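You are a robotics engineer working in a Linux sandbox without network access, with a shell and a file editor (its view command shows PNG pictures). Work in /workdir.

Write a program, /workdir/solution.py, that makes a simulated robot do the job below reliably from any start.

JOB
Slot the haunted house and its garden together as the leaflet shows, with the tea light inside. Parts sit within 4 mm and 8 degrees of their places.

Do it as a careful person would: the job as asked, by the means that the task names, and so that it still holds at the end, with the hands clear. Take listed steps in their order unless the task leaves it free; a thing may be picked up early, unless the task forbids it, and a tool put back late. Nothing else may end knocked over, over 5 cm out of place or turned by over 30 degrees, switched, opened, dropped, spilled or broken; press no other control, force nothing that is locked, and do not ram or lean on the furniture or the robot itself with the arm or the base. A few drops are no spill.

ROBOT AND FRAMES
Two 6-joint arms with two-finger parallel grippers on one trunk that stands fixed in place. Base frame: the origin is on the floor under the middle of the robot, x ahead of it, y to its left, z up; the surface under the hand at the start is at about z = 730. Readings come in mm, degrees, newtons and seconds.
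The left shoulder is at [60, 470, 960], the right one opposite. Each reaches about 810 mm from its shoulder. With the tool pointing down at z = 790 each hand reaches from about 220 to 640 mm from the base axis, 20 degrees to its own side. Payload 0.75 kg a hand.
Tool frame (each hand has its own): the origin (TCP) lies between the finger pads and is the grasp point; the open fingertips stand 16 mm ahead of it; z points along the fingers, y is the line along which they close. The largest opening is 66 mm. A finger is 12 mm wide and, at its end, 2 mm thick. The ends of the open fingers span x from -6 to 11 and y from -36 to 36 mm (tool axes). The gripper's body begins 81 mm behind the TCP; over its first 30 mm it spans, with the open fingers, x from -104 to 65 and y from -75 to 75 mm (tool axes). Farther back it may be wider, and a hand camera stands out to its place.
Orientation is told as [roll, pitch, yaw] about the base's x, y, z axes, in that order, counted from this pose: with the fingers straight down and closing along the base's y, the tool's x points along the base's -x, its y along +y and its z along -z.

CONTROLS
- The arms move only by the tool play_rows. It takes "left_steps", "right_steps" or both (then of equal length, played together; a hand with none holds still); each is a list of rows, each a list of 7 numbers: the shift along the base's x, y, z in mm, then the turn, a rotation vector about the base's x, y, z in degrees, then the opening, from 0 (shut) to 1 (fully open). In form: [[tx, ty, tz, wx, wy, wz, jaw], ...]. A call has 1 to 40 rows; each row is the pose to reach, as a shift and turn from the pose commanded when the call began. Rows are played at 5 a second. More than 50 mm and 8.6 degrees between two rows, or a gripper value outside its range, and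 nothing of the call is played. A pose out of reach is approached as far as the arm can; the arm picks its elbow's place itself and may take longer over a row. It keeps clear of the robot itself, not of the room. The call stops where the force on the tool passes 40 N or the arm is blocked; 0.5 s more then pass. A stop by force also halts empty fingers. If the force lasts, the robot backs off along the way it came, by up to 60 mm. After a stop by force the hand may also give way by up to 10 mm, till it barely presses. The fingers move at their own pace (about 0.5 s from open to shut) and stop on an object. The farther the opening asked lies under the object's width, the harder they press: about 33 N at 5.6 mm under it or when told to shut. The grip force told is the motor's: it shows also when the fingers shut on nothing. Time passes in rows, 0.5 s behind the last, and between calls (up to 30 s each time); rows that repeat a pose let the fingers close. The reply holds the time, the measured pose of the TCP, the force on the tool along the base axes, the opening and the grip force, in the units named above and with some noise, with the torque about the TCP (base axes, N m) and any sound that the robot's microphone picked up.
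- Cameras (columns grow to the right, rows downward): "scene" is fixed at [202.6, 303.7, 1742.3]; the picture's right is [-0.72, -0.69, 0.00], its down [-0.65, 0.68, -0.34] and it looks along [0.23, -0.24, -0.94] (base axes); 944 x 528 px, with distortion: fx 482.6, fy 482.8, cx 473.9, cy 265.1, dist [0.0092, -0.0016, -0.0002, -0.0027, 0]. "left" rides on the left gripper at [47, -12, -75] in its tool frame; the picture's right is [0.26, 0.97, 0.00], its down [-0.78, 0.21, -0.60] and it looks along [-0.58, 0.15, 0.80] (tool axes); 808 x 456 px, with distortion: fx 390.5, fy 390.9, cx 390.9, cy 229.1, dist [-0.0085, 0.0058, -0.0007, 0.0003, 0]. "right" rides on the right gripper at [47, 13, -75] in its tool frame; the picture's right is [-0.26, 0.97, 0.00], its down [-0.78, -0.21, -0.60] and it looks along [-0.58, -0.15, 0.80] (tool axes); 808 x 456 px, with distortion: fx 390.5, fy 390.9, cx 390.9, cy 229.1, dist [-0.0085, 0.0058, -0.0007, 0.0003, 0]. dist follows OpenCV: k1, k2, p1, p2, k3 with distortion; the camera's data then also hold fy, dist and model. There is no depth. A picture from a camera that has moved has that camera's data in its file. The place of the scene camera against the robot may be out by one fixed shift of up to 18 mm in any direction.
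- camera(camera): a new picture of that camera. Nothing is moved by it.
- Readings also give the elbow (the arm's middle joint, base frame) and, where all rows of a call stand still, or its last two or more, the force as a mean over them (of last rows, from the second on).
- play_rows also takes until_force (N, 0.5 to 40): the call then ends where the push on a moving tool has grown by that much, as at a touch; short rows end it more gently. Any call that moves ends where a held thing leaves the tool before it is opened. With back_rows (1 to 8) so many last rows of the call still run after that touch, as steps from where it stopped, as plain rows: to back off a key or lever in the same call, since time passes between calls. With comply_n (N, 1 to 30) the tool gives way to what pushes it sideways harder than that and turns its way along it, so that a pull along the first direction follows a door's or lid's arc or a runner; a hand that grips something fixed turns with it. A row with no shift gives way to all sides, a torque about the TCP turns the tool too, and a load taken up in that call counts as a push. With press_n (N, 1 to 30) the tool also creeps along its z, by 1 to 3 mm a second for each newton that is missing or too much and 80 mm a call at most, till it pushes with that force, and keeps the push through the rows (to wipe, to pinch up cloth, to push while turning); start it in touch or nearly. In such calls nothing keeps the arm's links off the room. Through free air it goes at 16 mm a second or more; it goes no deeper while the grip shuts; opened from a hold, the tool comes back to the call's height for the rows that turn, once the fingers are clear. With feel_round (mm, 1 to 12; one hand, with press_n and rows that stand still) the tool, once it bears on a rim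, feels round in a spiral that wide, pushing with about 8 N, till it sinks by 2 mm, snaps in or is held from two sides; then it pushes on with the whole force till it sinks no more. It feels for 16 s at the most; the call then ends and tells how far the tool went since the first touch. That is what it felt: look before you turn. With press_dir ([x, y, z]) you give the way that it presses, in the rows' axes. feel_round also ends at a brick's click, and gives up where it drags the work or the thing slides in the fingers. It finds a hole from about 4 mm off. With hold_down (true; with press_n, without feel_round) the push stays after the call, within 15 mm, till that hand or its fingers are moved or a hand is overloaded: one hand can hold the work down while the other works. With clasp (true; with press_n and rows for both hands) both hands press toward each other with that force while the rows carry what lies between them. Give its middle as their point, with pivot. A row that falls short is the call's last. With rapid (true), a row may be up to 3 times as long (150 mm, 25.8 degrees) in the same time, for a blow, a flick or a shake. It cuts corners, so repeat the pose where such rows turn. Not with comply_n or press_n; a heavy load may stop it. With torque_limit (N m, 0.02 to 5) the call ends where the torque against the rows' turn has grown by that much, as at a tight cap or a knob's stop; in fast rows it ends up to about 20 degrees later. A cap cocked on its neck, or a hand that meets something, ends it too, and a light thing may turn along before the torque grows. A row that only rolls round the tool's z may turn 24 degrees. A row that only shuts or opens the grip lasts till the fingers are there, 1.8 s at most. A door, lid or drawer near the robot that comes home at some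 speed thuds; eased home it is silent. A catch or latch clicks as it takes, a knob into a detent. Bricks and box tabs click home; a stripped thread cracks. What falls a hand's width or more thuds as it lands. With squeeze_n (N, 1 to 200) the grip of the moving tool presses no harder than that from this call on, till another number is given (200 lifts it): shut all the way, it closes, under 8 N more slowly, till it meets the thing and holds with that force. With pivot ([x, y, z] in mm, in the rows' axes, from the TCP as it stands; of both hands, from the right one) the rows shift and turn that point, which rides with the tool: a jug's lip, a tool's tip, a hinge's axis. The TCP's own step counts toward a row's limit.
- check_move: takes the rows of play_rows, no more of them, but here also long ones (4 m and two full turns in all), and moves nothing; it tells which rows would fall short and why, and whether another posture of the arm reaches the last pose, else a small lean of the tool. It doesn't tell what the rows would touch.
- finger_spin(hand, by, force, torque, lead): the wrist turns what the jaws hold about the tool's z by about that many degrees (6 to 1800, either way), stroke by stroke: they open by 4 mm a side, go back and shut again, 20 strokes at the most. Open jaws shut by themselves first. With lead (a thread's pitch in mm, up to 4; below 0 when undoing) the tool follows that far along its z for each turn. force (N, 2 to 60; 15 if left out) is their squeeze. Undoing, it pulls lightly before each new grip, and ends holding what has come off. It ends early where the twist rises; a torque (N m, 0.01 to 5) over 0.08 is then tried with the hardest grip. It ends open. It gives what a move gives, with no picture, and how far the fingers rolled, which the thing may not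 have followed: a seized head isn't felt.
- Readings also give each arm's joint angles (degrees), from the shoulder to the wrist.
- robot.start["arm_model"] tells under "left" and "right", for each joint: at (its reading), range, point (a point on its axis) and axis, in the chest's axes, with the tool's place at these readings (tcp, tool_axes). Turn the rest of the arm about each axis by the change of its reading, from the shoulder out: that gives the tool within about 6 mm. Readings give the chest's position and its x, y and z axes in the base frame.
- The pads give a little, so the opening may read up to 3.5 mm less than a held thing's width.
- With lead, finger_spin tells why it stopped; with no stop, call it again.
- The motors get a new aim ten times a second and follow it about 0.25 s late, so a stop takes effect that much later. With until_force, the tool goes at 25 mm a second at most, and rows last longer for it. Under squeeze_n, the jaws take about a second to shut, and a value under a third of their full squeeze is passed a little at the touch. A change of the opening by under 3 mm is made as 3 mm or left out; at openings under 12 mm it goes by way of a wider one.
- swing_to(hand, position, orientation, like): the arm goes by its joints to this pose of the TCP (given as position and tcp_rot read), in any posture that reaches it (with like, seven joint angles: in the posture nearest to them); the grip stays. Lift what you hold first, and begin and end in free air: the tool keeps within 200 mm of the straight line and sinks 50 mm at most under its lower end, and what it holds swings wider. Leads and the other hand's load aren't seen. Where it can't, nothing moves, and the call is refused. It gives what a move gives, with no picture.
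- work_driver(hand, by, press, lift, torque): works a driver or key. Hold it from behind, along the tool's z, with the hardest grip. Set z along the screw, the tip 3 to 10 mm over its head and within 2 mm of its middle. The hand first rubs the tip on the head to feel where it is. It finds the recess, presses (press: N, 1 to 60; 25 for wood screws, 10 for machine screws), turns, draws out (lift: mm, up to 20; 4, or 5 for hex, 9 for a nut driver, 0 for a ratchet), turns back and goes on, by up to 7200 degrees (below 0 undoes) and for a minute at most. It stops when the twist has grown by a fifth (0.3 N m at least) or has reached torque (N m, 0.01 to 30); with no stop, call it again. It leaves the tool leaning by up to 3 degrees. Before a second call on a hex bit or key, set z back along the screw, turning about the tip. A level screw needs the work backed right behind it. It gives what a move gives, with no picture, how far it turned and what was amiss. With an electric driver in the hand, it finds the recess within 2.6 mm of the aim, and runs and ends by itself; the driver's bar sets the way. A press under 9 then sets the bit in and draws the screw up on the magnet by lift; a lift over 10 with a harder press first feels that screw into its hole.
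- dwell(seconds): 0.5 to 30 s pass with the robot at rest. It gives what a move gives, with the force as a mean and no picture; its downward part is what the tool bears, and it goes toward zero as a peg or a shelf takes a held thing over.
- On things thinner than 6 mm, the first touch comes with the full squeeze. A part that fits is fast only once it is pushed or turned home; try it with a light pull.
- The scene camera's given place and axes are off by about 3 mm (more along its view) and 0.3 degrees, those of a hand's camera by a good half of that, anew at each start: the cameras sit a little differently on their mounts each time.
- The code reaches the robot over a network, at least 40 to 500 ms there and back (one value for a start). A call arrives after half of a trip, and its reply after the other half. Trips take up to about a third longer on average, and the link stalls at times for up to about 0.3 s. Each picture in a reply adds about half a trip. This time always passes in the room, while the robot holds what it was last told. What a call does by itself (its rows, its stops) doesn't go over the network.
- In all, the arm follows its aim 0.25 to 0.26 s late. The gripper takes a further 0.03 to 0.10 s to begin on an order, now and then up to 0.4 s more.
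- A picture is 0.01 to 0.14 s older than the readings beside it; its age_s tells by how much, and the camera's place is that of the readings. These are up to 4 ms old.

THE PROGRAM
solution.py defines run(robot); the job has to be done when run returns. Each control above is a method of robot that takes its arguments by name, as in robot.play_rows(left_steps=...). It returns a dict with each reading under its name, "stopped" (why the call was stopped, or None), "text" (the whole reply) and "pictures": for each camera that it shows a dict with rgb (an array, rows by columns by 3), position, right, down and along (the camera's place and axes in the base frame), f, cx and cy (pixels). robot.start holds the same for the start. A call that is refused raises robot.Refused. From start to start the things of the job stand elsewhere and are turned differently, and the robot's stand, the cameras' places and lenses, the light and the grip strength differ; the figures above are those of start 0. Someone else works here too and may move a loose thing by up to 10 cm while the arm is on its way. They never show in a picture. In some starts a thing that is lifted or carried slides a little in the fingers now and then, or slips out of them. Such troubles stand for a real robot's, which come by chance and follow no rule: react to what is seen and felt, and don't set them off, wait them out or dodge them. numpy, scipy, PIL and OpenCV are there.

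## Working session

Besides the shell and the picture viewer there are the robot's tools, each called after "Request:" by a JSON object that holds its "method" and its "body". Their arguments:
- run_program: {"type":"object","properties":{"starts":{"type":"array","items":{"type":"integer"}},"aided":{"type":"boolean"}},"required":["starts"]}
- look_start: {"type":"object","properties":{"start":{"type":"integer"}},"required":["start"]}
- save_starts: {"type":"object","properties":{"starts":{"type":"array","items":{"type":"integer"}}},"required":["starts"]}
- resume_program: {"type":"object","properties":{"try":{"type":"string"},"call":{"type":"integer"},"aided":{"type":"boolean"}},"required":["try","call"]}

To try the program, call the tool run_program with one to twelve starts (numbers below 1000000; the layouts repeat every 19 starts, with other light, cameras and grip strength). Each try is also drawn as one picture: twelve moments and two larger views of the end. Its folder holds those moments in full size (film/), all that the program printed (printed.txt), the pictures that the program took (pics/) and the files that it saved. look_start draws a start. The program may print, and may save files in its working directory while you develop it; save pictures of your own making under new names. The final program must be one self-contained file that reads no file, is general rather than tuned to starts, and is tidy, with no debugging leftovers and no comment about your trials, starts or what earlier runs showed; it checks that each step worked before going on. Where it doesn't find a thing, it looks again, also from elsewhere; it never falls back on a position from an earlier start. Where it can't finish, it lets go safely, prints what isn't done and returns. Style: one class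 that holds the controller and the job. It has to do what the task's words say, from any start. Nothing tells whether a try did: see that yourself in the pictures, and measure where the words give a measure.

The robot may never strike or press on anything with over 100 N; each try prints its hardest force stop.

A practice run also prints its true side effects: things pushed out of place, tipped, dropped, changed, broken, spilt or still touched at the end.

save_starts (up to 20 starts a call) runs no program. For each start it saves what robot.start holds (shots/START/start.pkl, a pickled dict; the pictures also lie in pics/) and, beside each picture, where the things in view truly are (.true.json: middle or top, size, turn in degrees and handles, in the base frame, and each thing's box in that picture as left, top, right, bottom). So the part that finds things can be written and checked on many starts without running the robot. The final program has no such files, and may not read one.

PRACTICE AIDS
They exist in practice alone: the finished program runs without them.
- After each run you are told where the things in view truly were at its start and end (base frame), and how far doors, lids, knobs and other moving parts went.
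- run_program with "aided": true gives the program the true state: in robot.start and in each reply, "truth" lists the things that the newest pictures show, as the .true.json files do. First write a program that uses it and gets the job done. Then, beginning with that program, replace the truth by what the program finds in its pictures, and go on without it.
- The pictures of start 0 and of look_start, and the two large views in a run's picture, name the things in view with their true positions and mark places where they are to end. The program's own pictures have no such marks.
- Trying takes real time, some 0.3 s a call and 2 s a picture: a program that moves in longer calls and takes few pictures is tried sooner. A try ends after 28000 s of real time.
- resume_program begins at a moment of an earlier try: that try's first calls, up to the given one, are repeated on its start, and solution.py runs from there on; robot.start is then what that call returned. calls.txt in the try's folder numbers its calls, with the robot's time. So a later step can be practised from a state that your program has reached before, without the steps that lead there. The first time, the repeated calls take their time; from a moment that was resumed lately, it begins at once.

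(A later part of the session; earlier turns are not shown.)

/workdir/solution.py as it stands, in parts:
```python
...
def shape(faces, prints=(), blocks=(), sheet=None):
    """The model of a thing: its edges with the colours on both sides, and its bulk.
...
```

View /workdir/runs/039_start183/film.png

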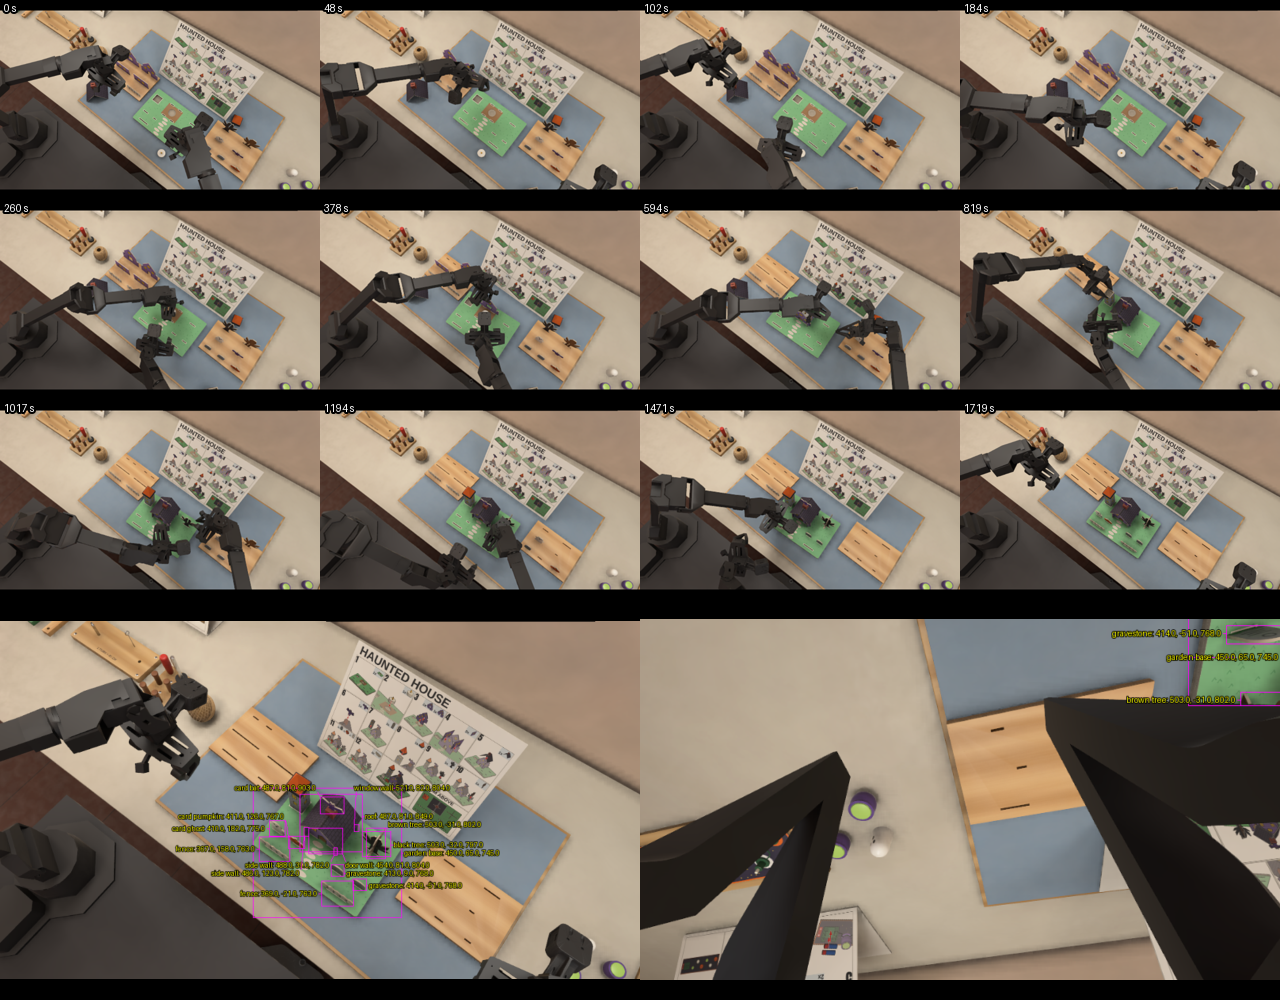

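```bash
cd /workdir; ls runs/039_start183/film; ls runs/039_start183/pics | tail -8; tail -n 30 runs/039_start183/printed.txt; grep -l -i "truly\|true" runs/039_start183/* 2>/dev/null
```

```text
00_0s.png
01_48s.png
02_102s.png
03_184s.png
04_260s.png
05_378s.png
06_594s.png
07_819s.png
08_1017s.png
09_1194s.png
10_1471s.png
11_1719s.png
704_right.json
704_right.png
708_right.json
708_right.png
712_left.json
712_left.png
716_right.json
716_right.png
At the fence: the fence isn't seen over the base.
All parts are in their places.
runs/039_start183/solution.py
```

```bash
cd /workdir; cat > /tmp/mont.py <<'E'
import glob, cv2, numpy as np
tiles=[]
for d in sorted(glob.glob('runs/039_start*')):
    f=sorted(glob.glob(d+'/film/*.png'))[-1]
    im=cv2.imread(f)
    hsv=cv2.cvtColor(im,cv2.COLOR_BGR2HSV)
    m=((hsv[...,0]>40)&(hsv[...,0]<80)&(hsv[...,1]>60)&(hsv[...,2]>60)).astype(np.uint8)
    m=cv2.morphologyEx(m,cv2.MORPH_CLOSE,np.ones((9,9),np.uint8))
    n,l,s,c=cv2.connectedComponentsWithStats(m)
    k=1+np.argmax(s[1:,4]); x,y,w,h=s[k,:4]
    cx,cy=x+w//2,y+h//2-15
    r=int(im.shape[1]*0.135)
    p=cv2.copyMakeBorder(im,r,r,r,r,cv2.BORDER_CONSTANT)
    t=cv2.resize(p[cy:cy+2*r,cx:cx+2*r],(400,400),interpolation=cv2.INTER_CUBIC)
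    cv2.putText(t,d[-3:],(5,25),0,0.8,(0,255,255),2)
    tiles.append(t); print(d,im.shape)
cv2.imwrite('/tmp/end_all.png',np.vstack([np.hstack(tiles[:5]),np.hstack(tiles[5:10])]))
E
python3 /tmp/mont.py; for d in runs/039_start*; do echo "== $d"; cat $d/printed.txt; cmp $d/solution.py solution.py; done
```

```text
runs/039_start183 (400, 640, 3)
runs/039_start184 (400, 640, 3)
runs/039_start185 (400, 640, 3)
runs/039_start186 (400, 640, 3)
runs/039_start187 (400, 640, 3)
runs/039_start188 (400, 640, 3)
runs/039_start189 (400, 640, 3)
runs/039_start194 (400, 640, 3)
runs/039_start195 (400, 640, 3)
runs/039_start196 (400, 640, 3)
== runs/039_start183
At the fence: the fence isn't seen over the base.
All parts are in their places.
== runs/039_start184
All parts are in their places.
== runs/039_start185
At the tea light: nowhere to be seen: window wall, door wall, roof.
All parts are in their places.
== runs/039_start186
At the tea light: the tea light isn't seen in the right hand.
At the tea light: the tea light isn't seen in the right hand.
At the tea light: the tea light isn't seen in the right hand.
All parts are in their places.
== runs/039_start187
At the tower: the right arm finds no free way.
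All parts are in their places.
== runs/039_start188
At the side wall: the side wall doesn't go home.
All parts are in their places.
== runs/039_start189
At the fence: the right arm stopped: stopped in row 3 (right hand): the arm was blocked; the commanded pose is now the measured one.
All parts are in their places.
== runs/039_start194
All parts are in their places.
== runs/039_start195
All parts are in their places.
== runs/039_start196
At the roof: the roof isn't where it was.
At the black tree: the right arm finds no free way.
All parts are in their places.
```

View /tmp/end_all.png

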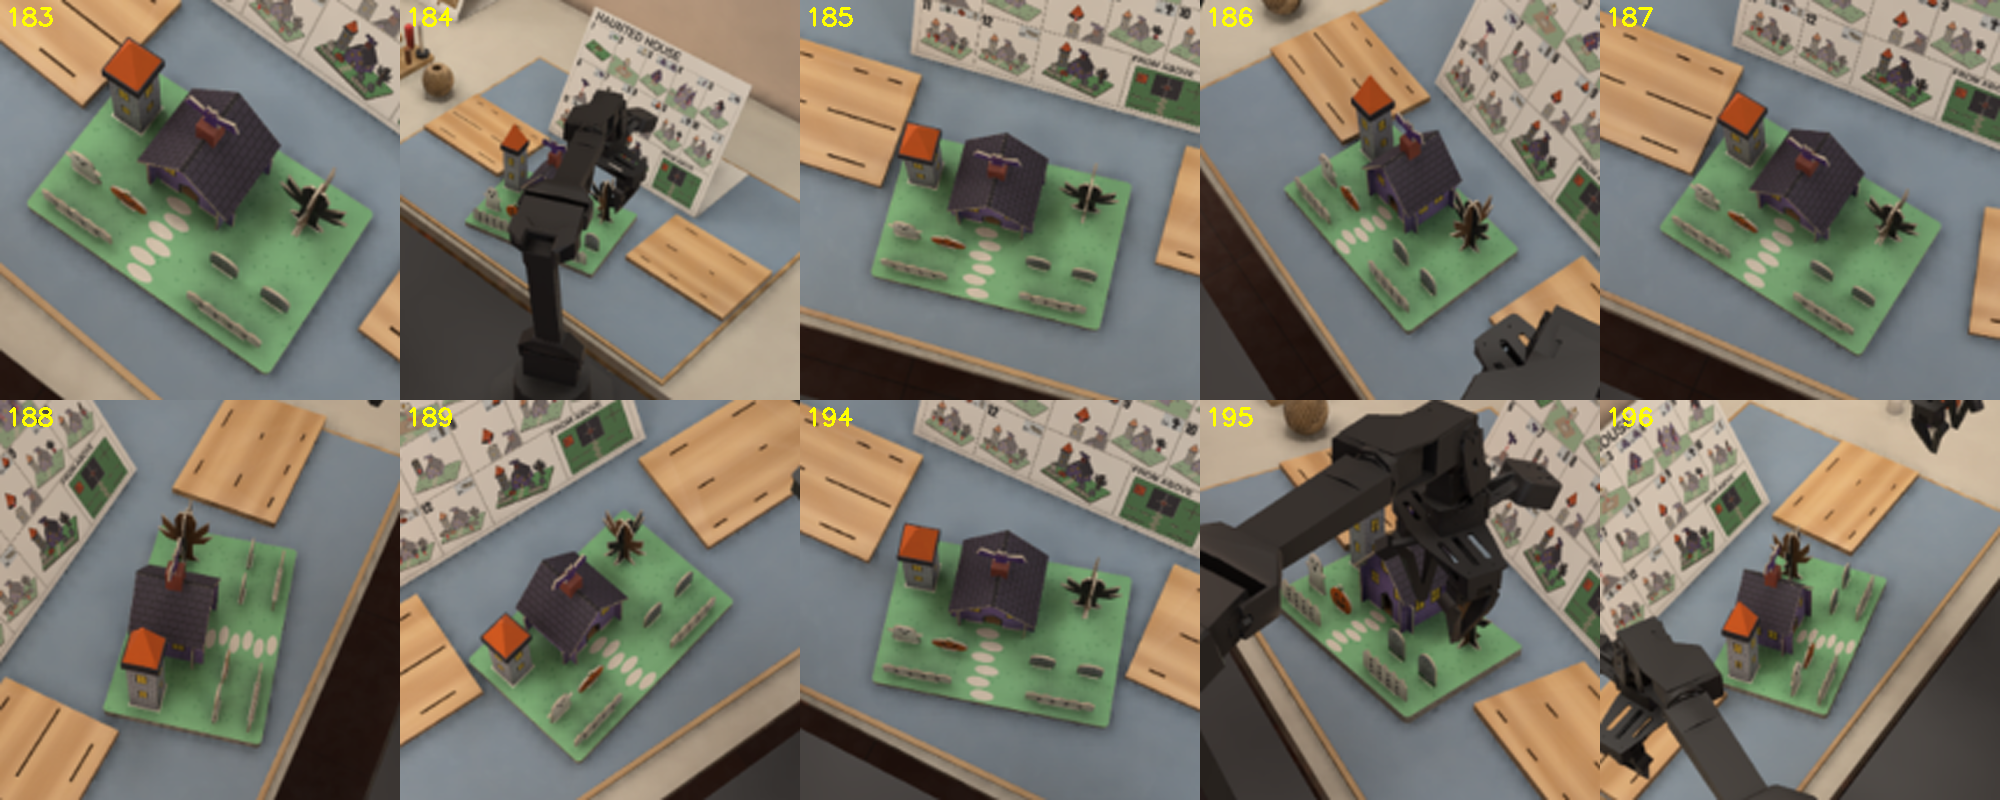

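View /workdir/runs/039_start195/film.png

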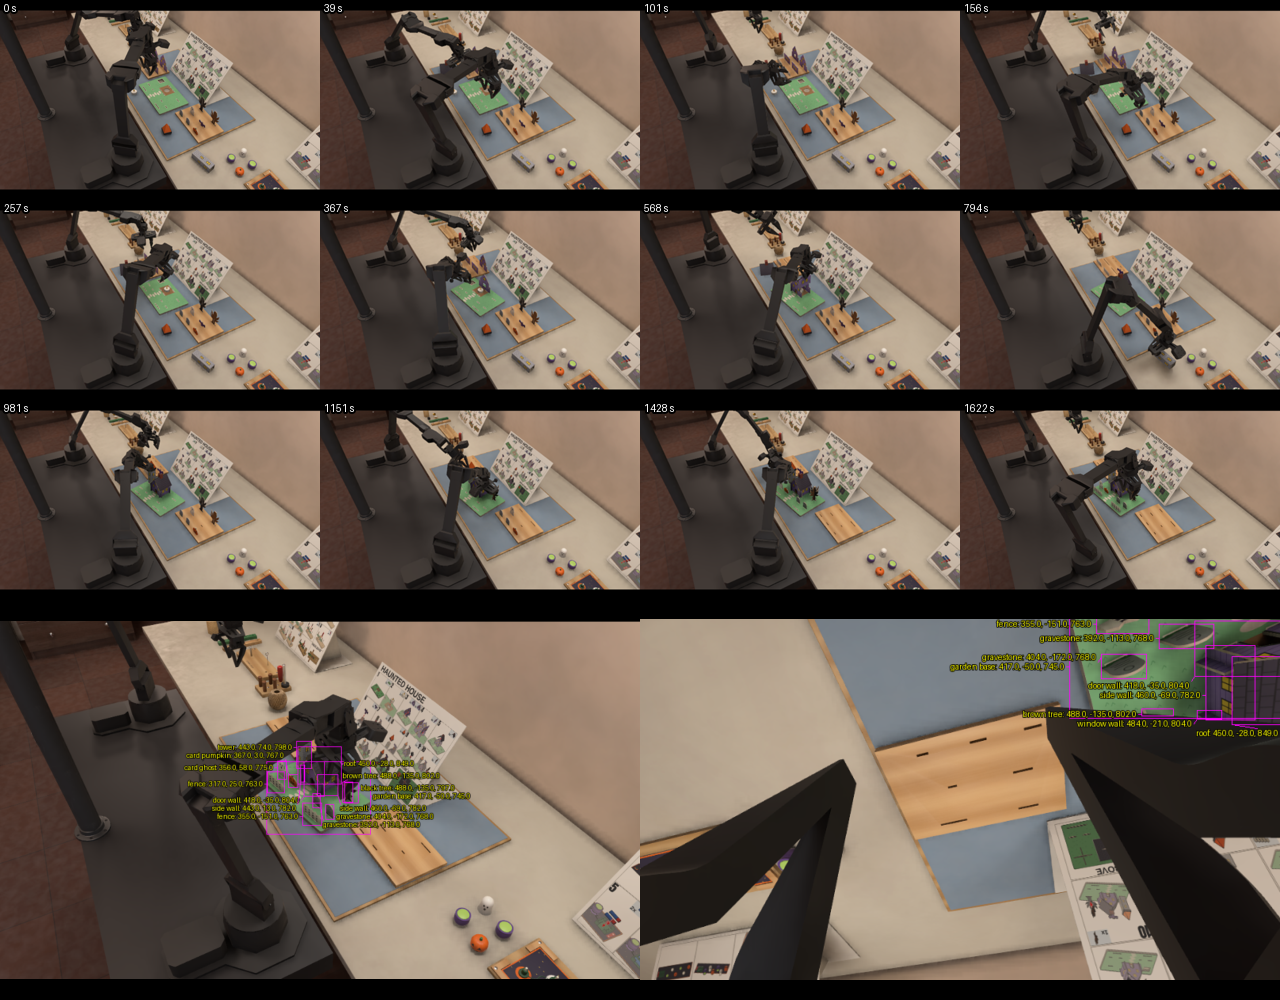

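View /workdir/runs/039_start184/film.png

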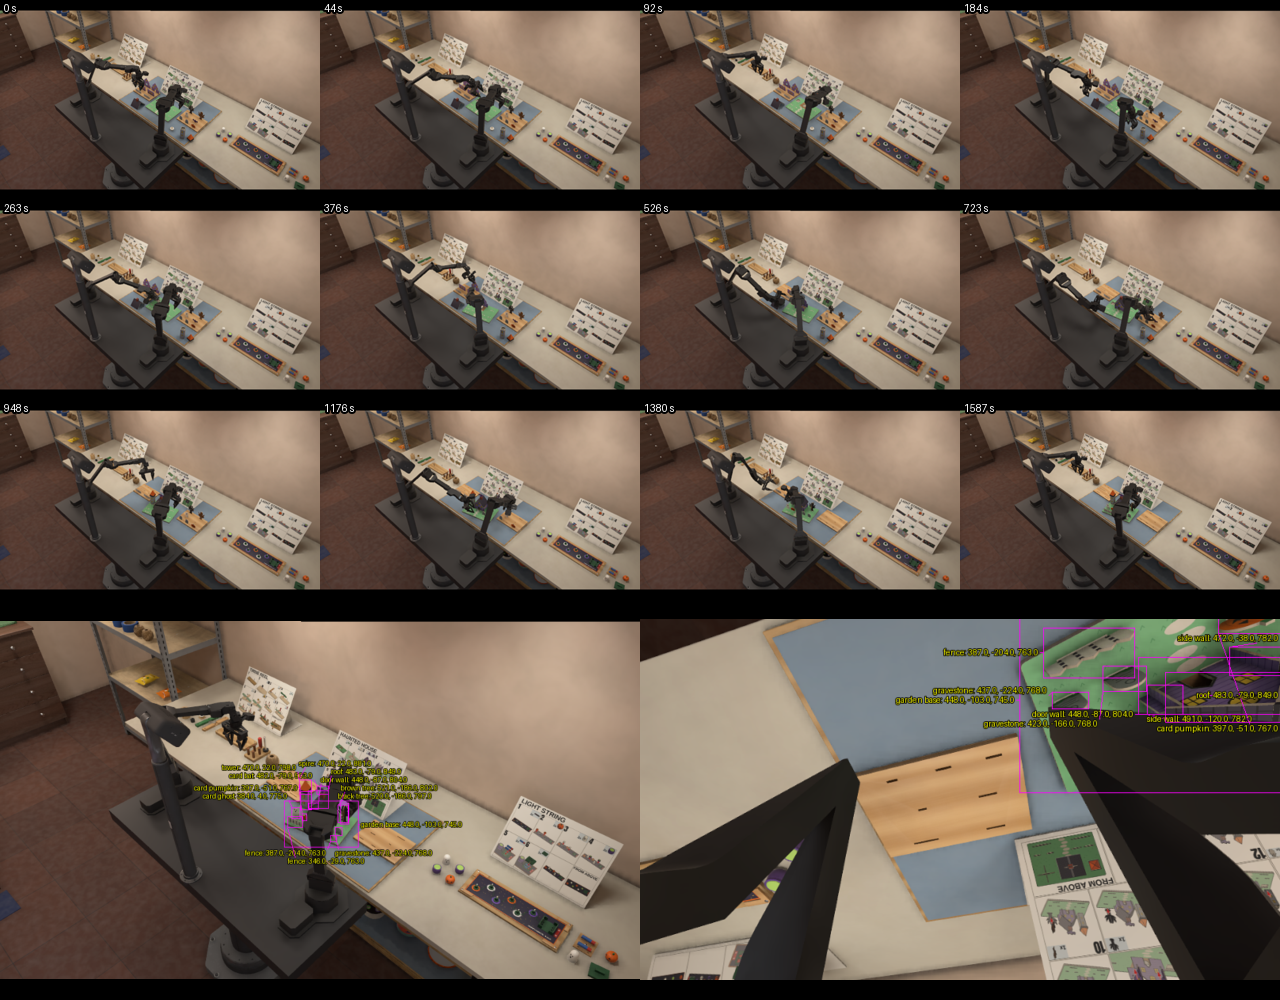

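```bash
cd /workdir; for s in 184 195; do echo == $s; tail -n 6 runs/039_start$s/calls.txt | cut -c1-260; ls runs/039_start$s/pics/*.png | tail -8; done
```

```text
== 184
600 1557.7 s camera
601 1563.0 s play_rows
602 1579.1 s play_rows
603 1579.2 s camera
604 1584.7 s play_rows
605 1586.5 s play_rows
runs/039_start184/pics/638_right.png
runs/039_start184/pics/639_left.png
runs/039_start184/pics/647_right.png
runs/039_start184/pics/648_left.png
runs/039_start184/pics/652_left.png
runs/039_start184/pics/654_left.png
runs/039_start184/pics/658_right.png
runs/039_start184/pics/661_left.png
== 195
599 1599.3 s play_rows
600 1600.2 s swing_to
601 1600.5 s camera
602 1605.8 s play_rows
603 1620.1 s play_rows
604 1622.0 s play_rows
runs/039_start195/pics/640_right.png
runs/039_start195/pics/644_left.png
runs/039_start195/pics/645_right.png
runs/039_start195/pics/649_left.png
runs/039_start195/pics/650_right.png
runs/039_start195/pics/655_right.png
runs/039_start195/pics/658_left.png
runs/039_start195/pics/662_right.png
```

```bash
cd /workdir; python3 - <<'E'
import glob, cv2, numpy as np
fs=sorted(glob.glob('runs/039_start195/pics/*.png'))[-6:]
t=[]
for f in fs:
    im=cv2.resize(cv2.imread(f),(808,456)); cv2.putText(im,f.split('/')[-1],(5,25),0,0.8,(0,255,255),2); t.append(im)
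cv2.imwrite('/tmp/end195.png',np.vstack([np.hstack(t[0:2]),np.hstack(t[2:4]),np.hstack(t[4:6])]))
E
```

```text
(no output)
```

View /tmp/end195.png

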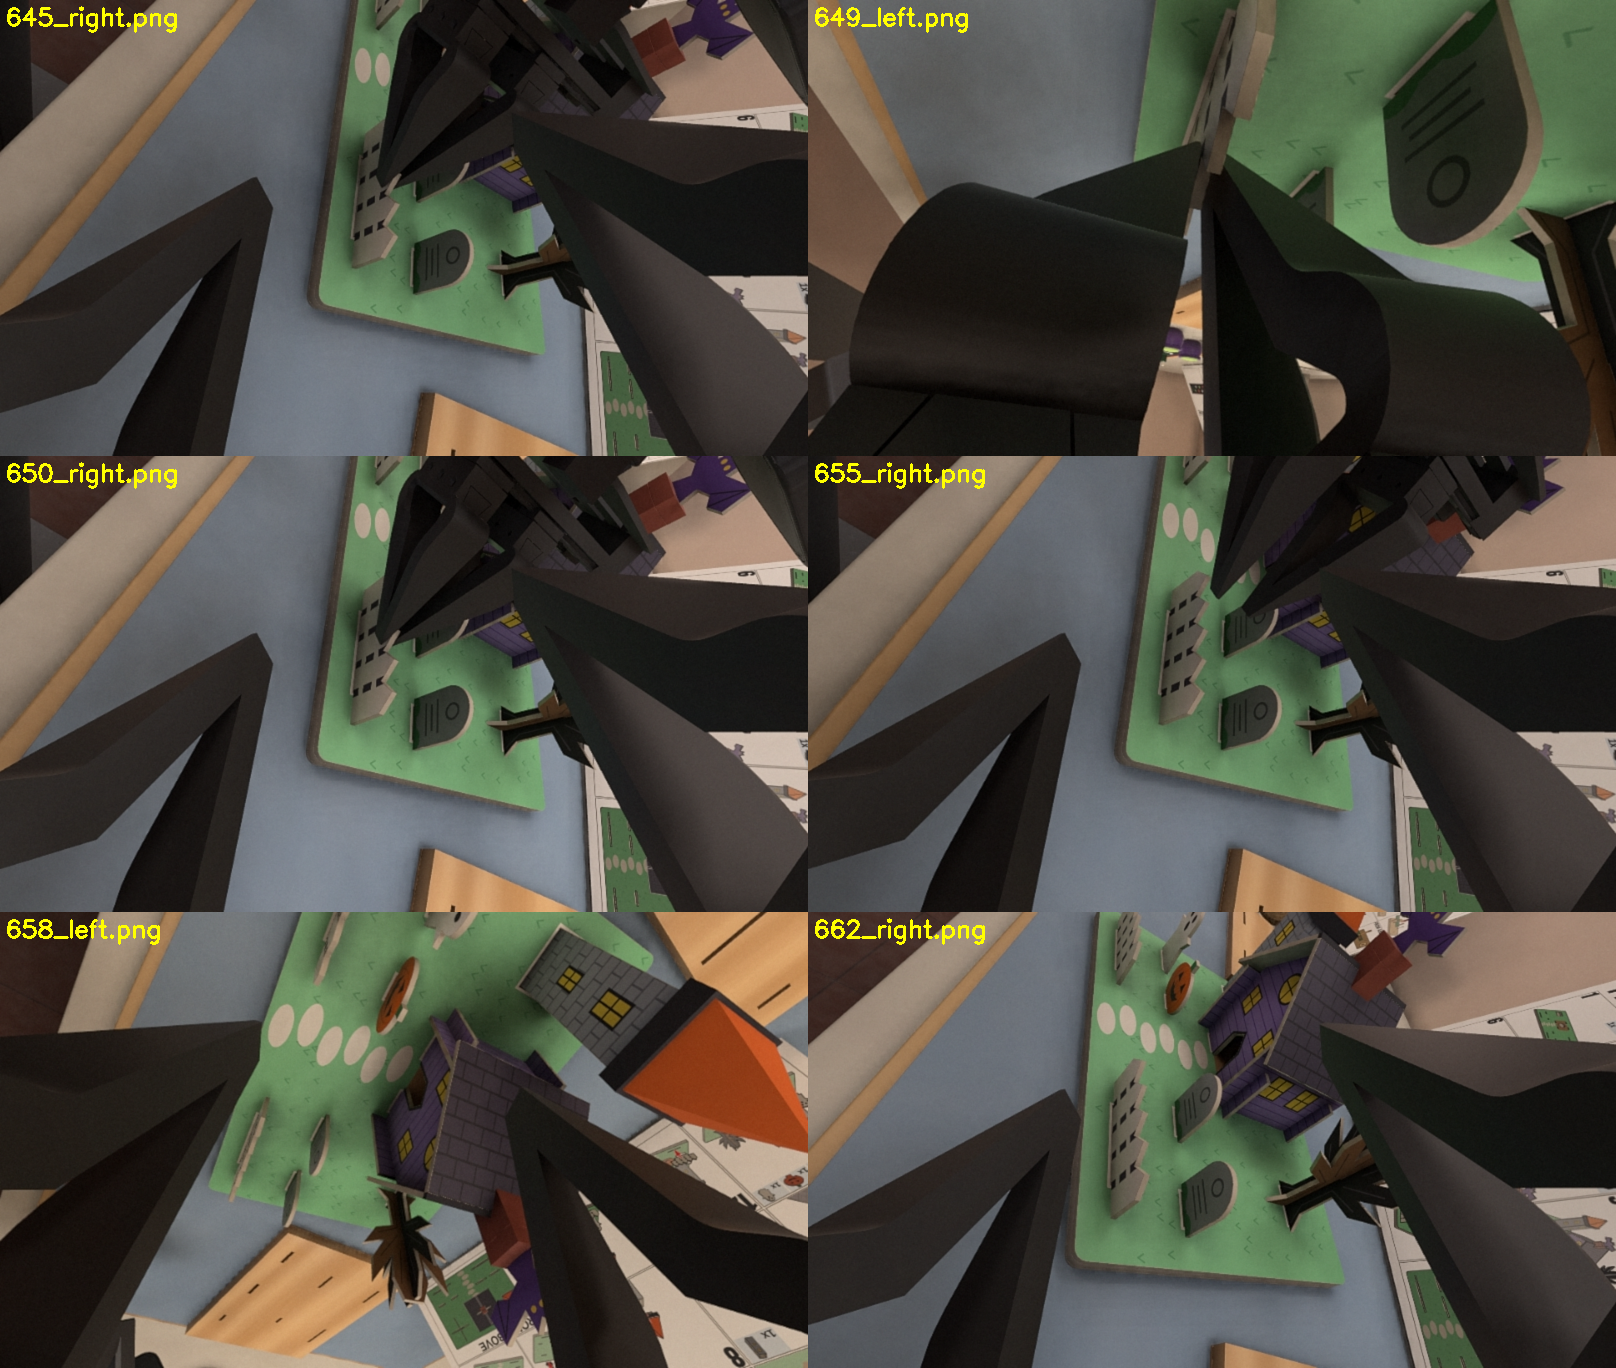

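```bash
cd /workdir; python3 - <<'E'
import glob, cv2, numpy as np
tiles=[]
for d in sorted(glob.glob('runs/039_start*')):
    im=cv2.imread(d+'/film.png')[620:980,:640]
    b,g,r=[im[...,i].astype(int) for i in range(3)]
    m=(r>200)&(b>200)&(g<90)
    ys,xs=np.nonzero(m)
    x0,x1=max(xs.min()-115,0),min(xs.max()+125,640); y0,y1=max(ys.min()-14,0),min(ys.max()+18,360)
    t=im[y0:y1,x0:x1]; s=min(1500/t.shape[1],640/t.shape[0])
    t=cv2.resize(t,None,fx=s,fy=s,interpolation=cv2.INTER_LANCZOS4)
    c=np.zeros((640,1500,3),np.uint8); c[:t.shape[0],:t.shape[1]]=t[:640,:1500]
    cv2.putText(c,d[-3:],(5,30),0,1,(255,255,255),2); tiles.append(c)
for i in range(5): cv2.imwrite(f'/tmp/lab{i}.png',np.vstack(tiles[2*i:2*i+2]))
E
```

```text
(no output)
```

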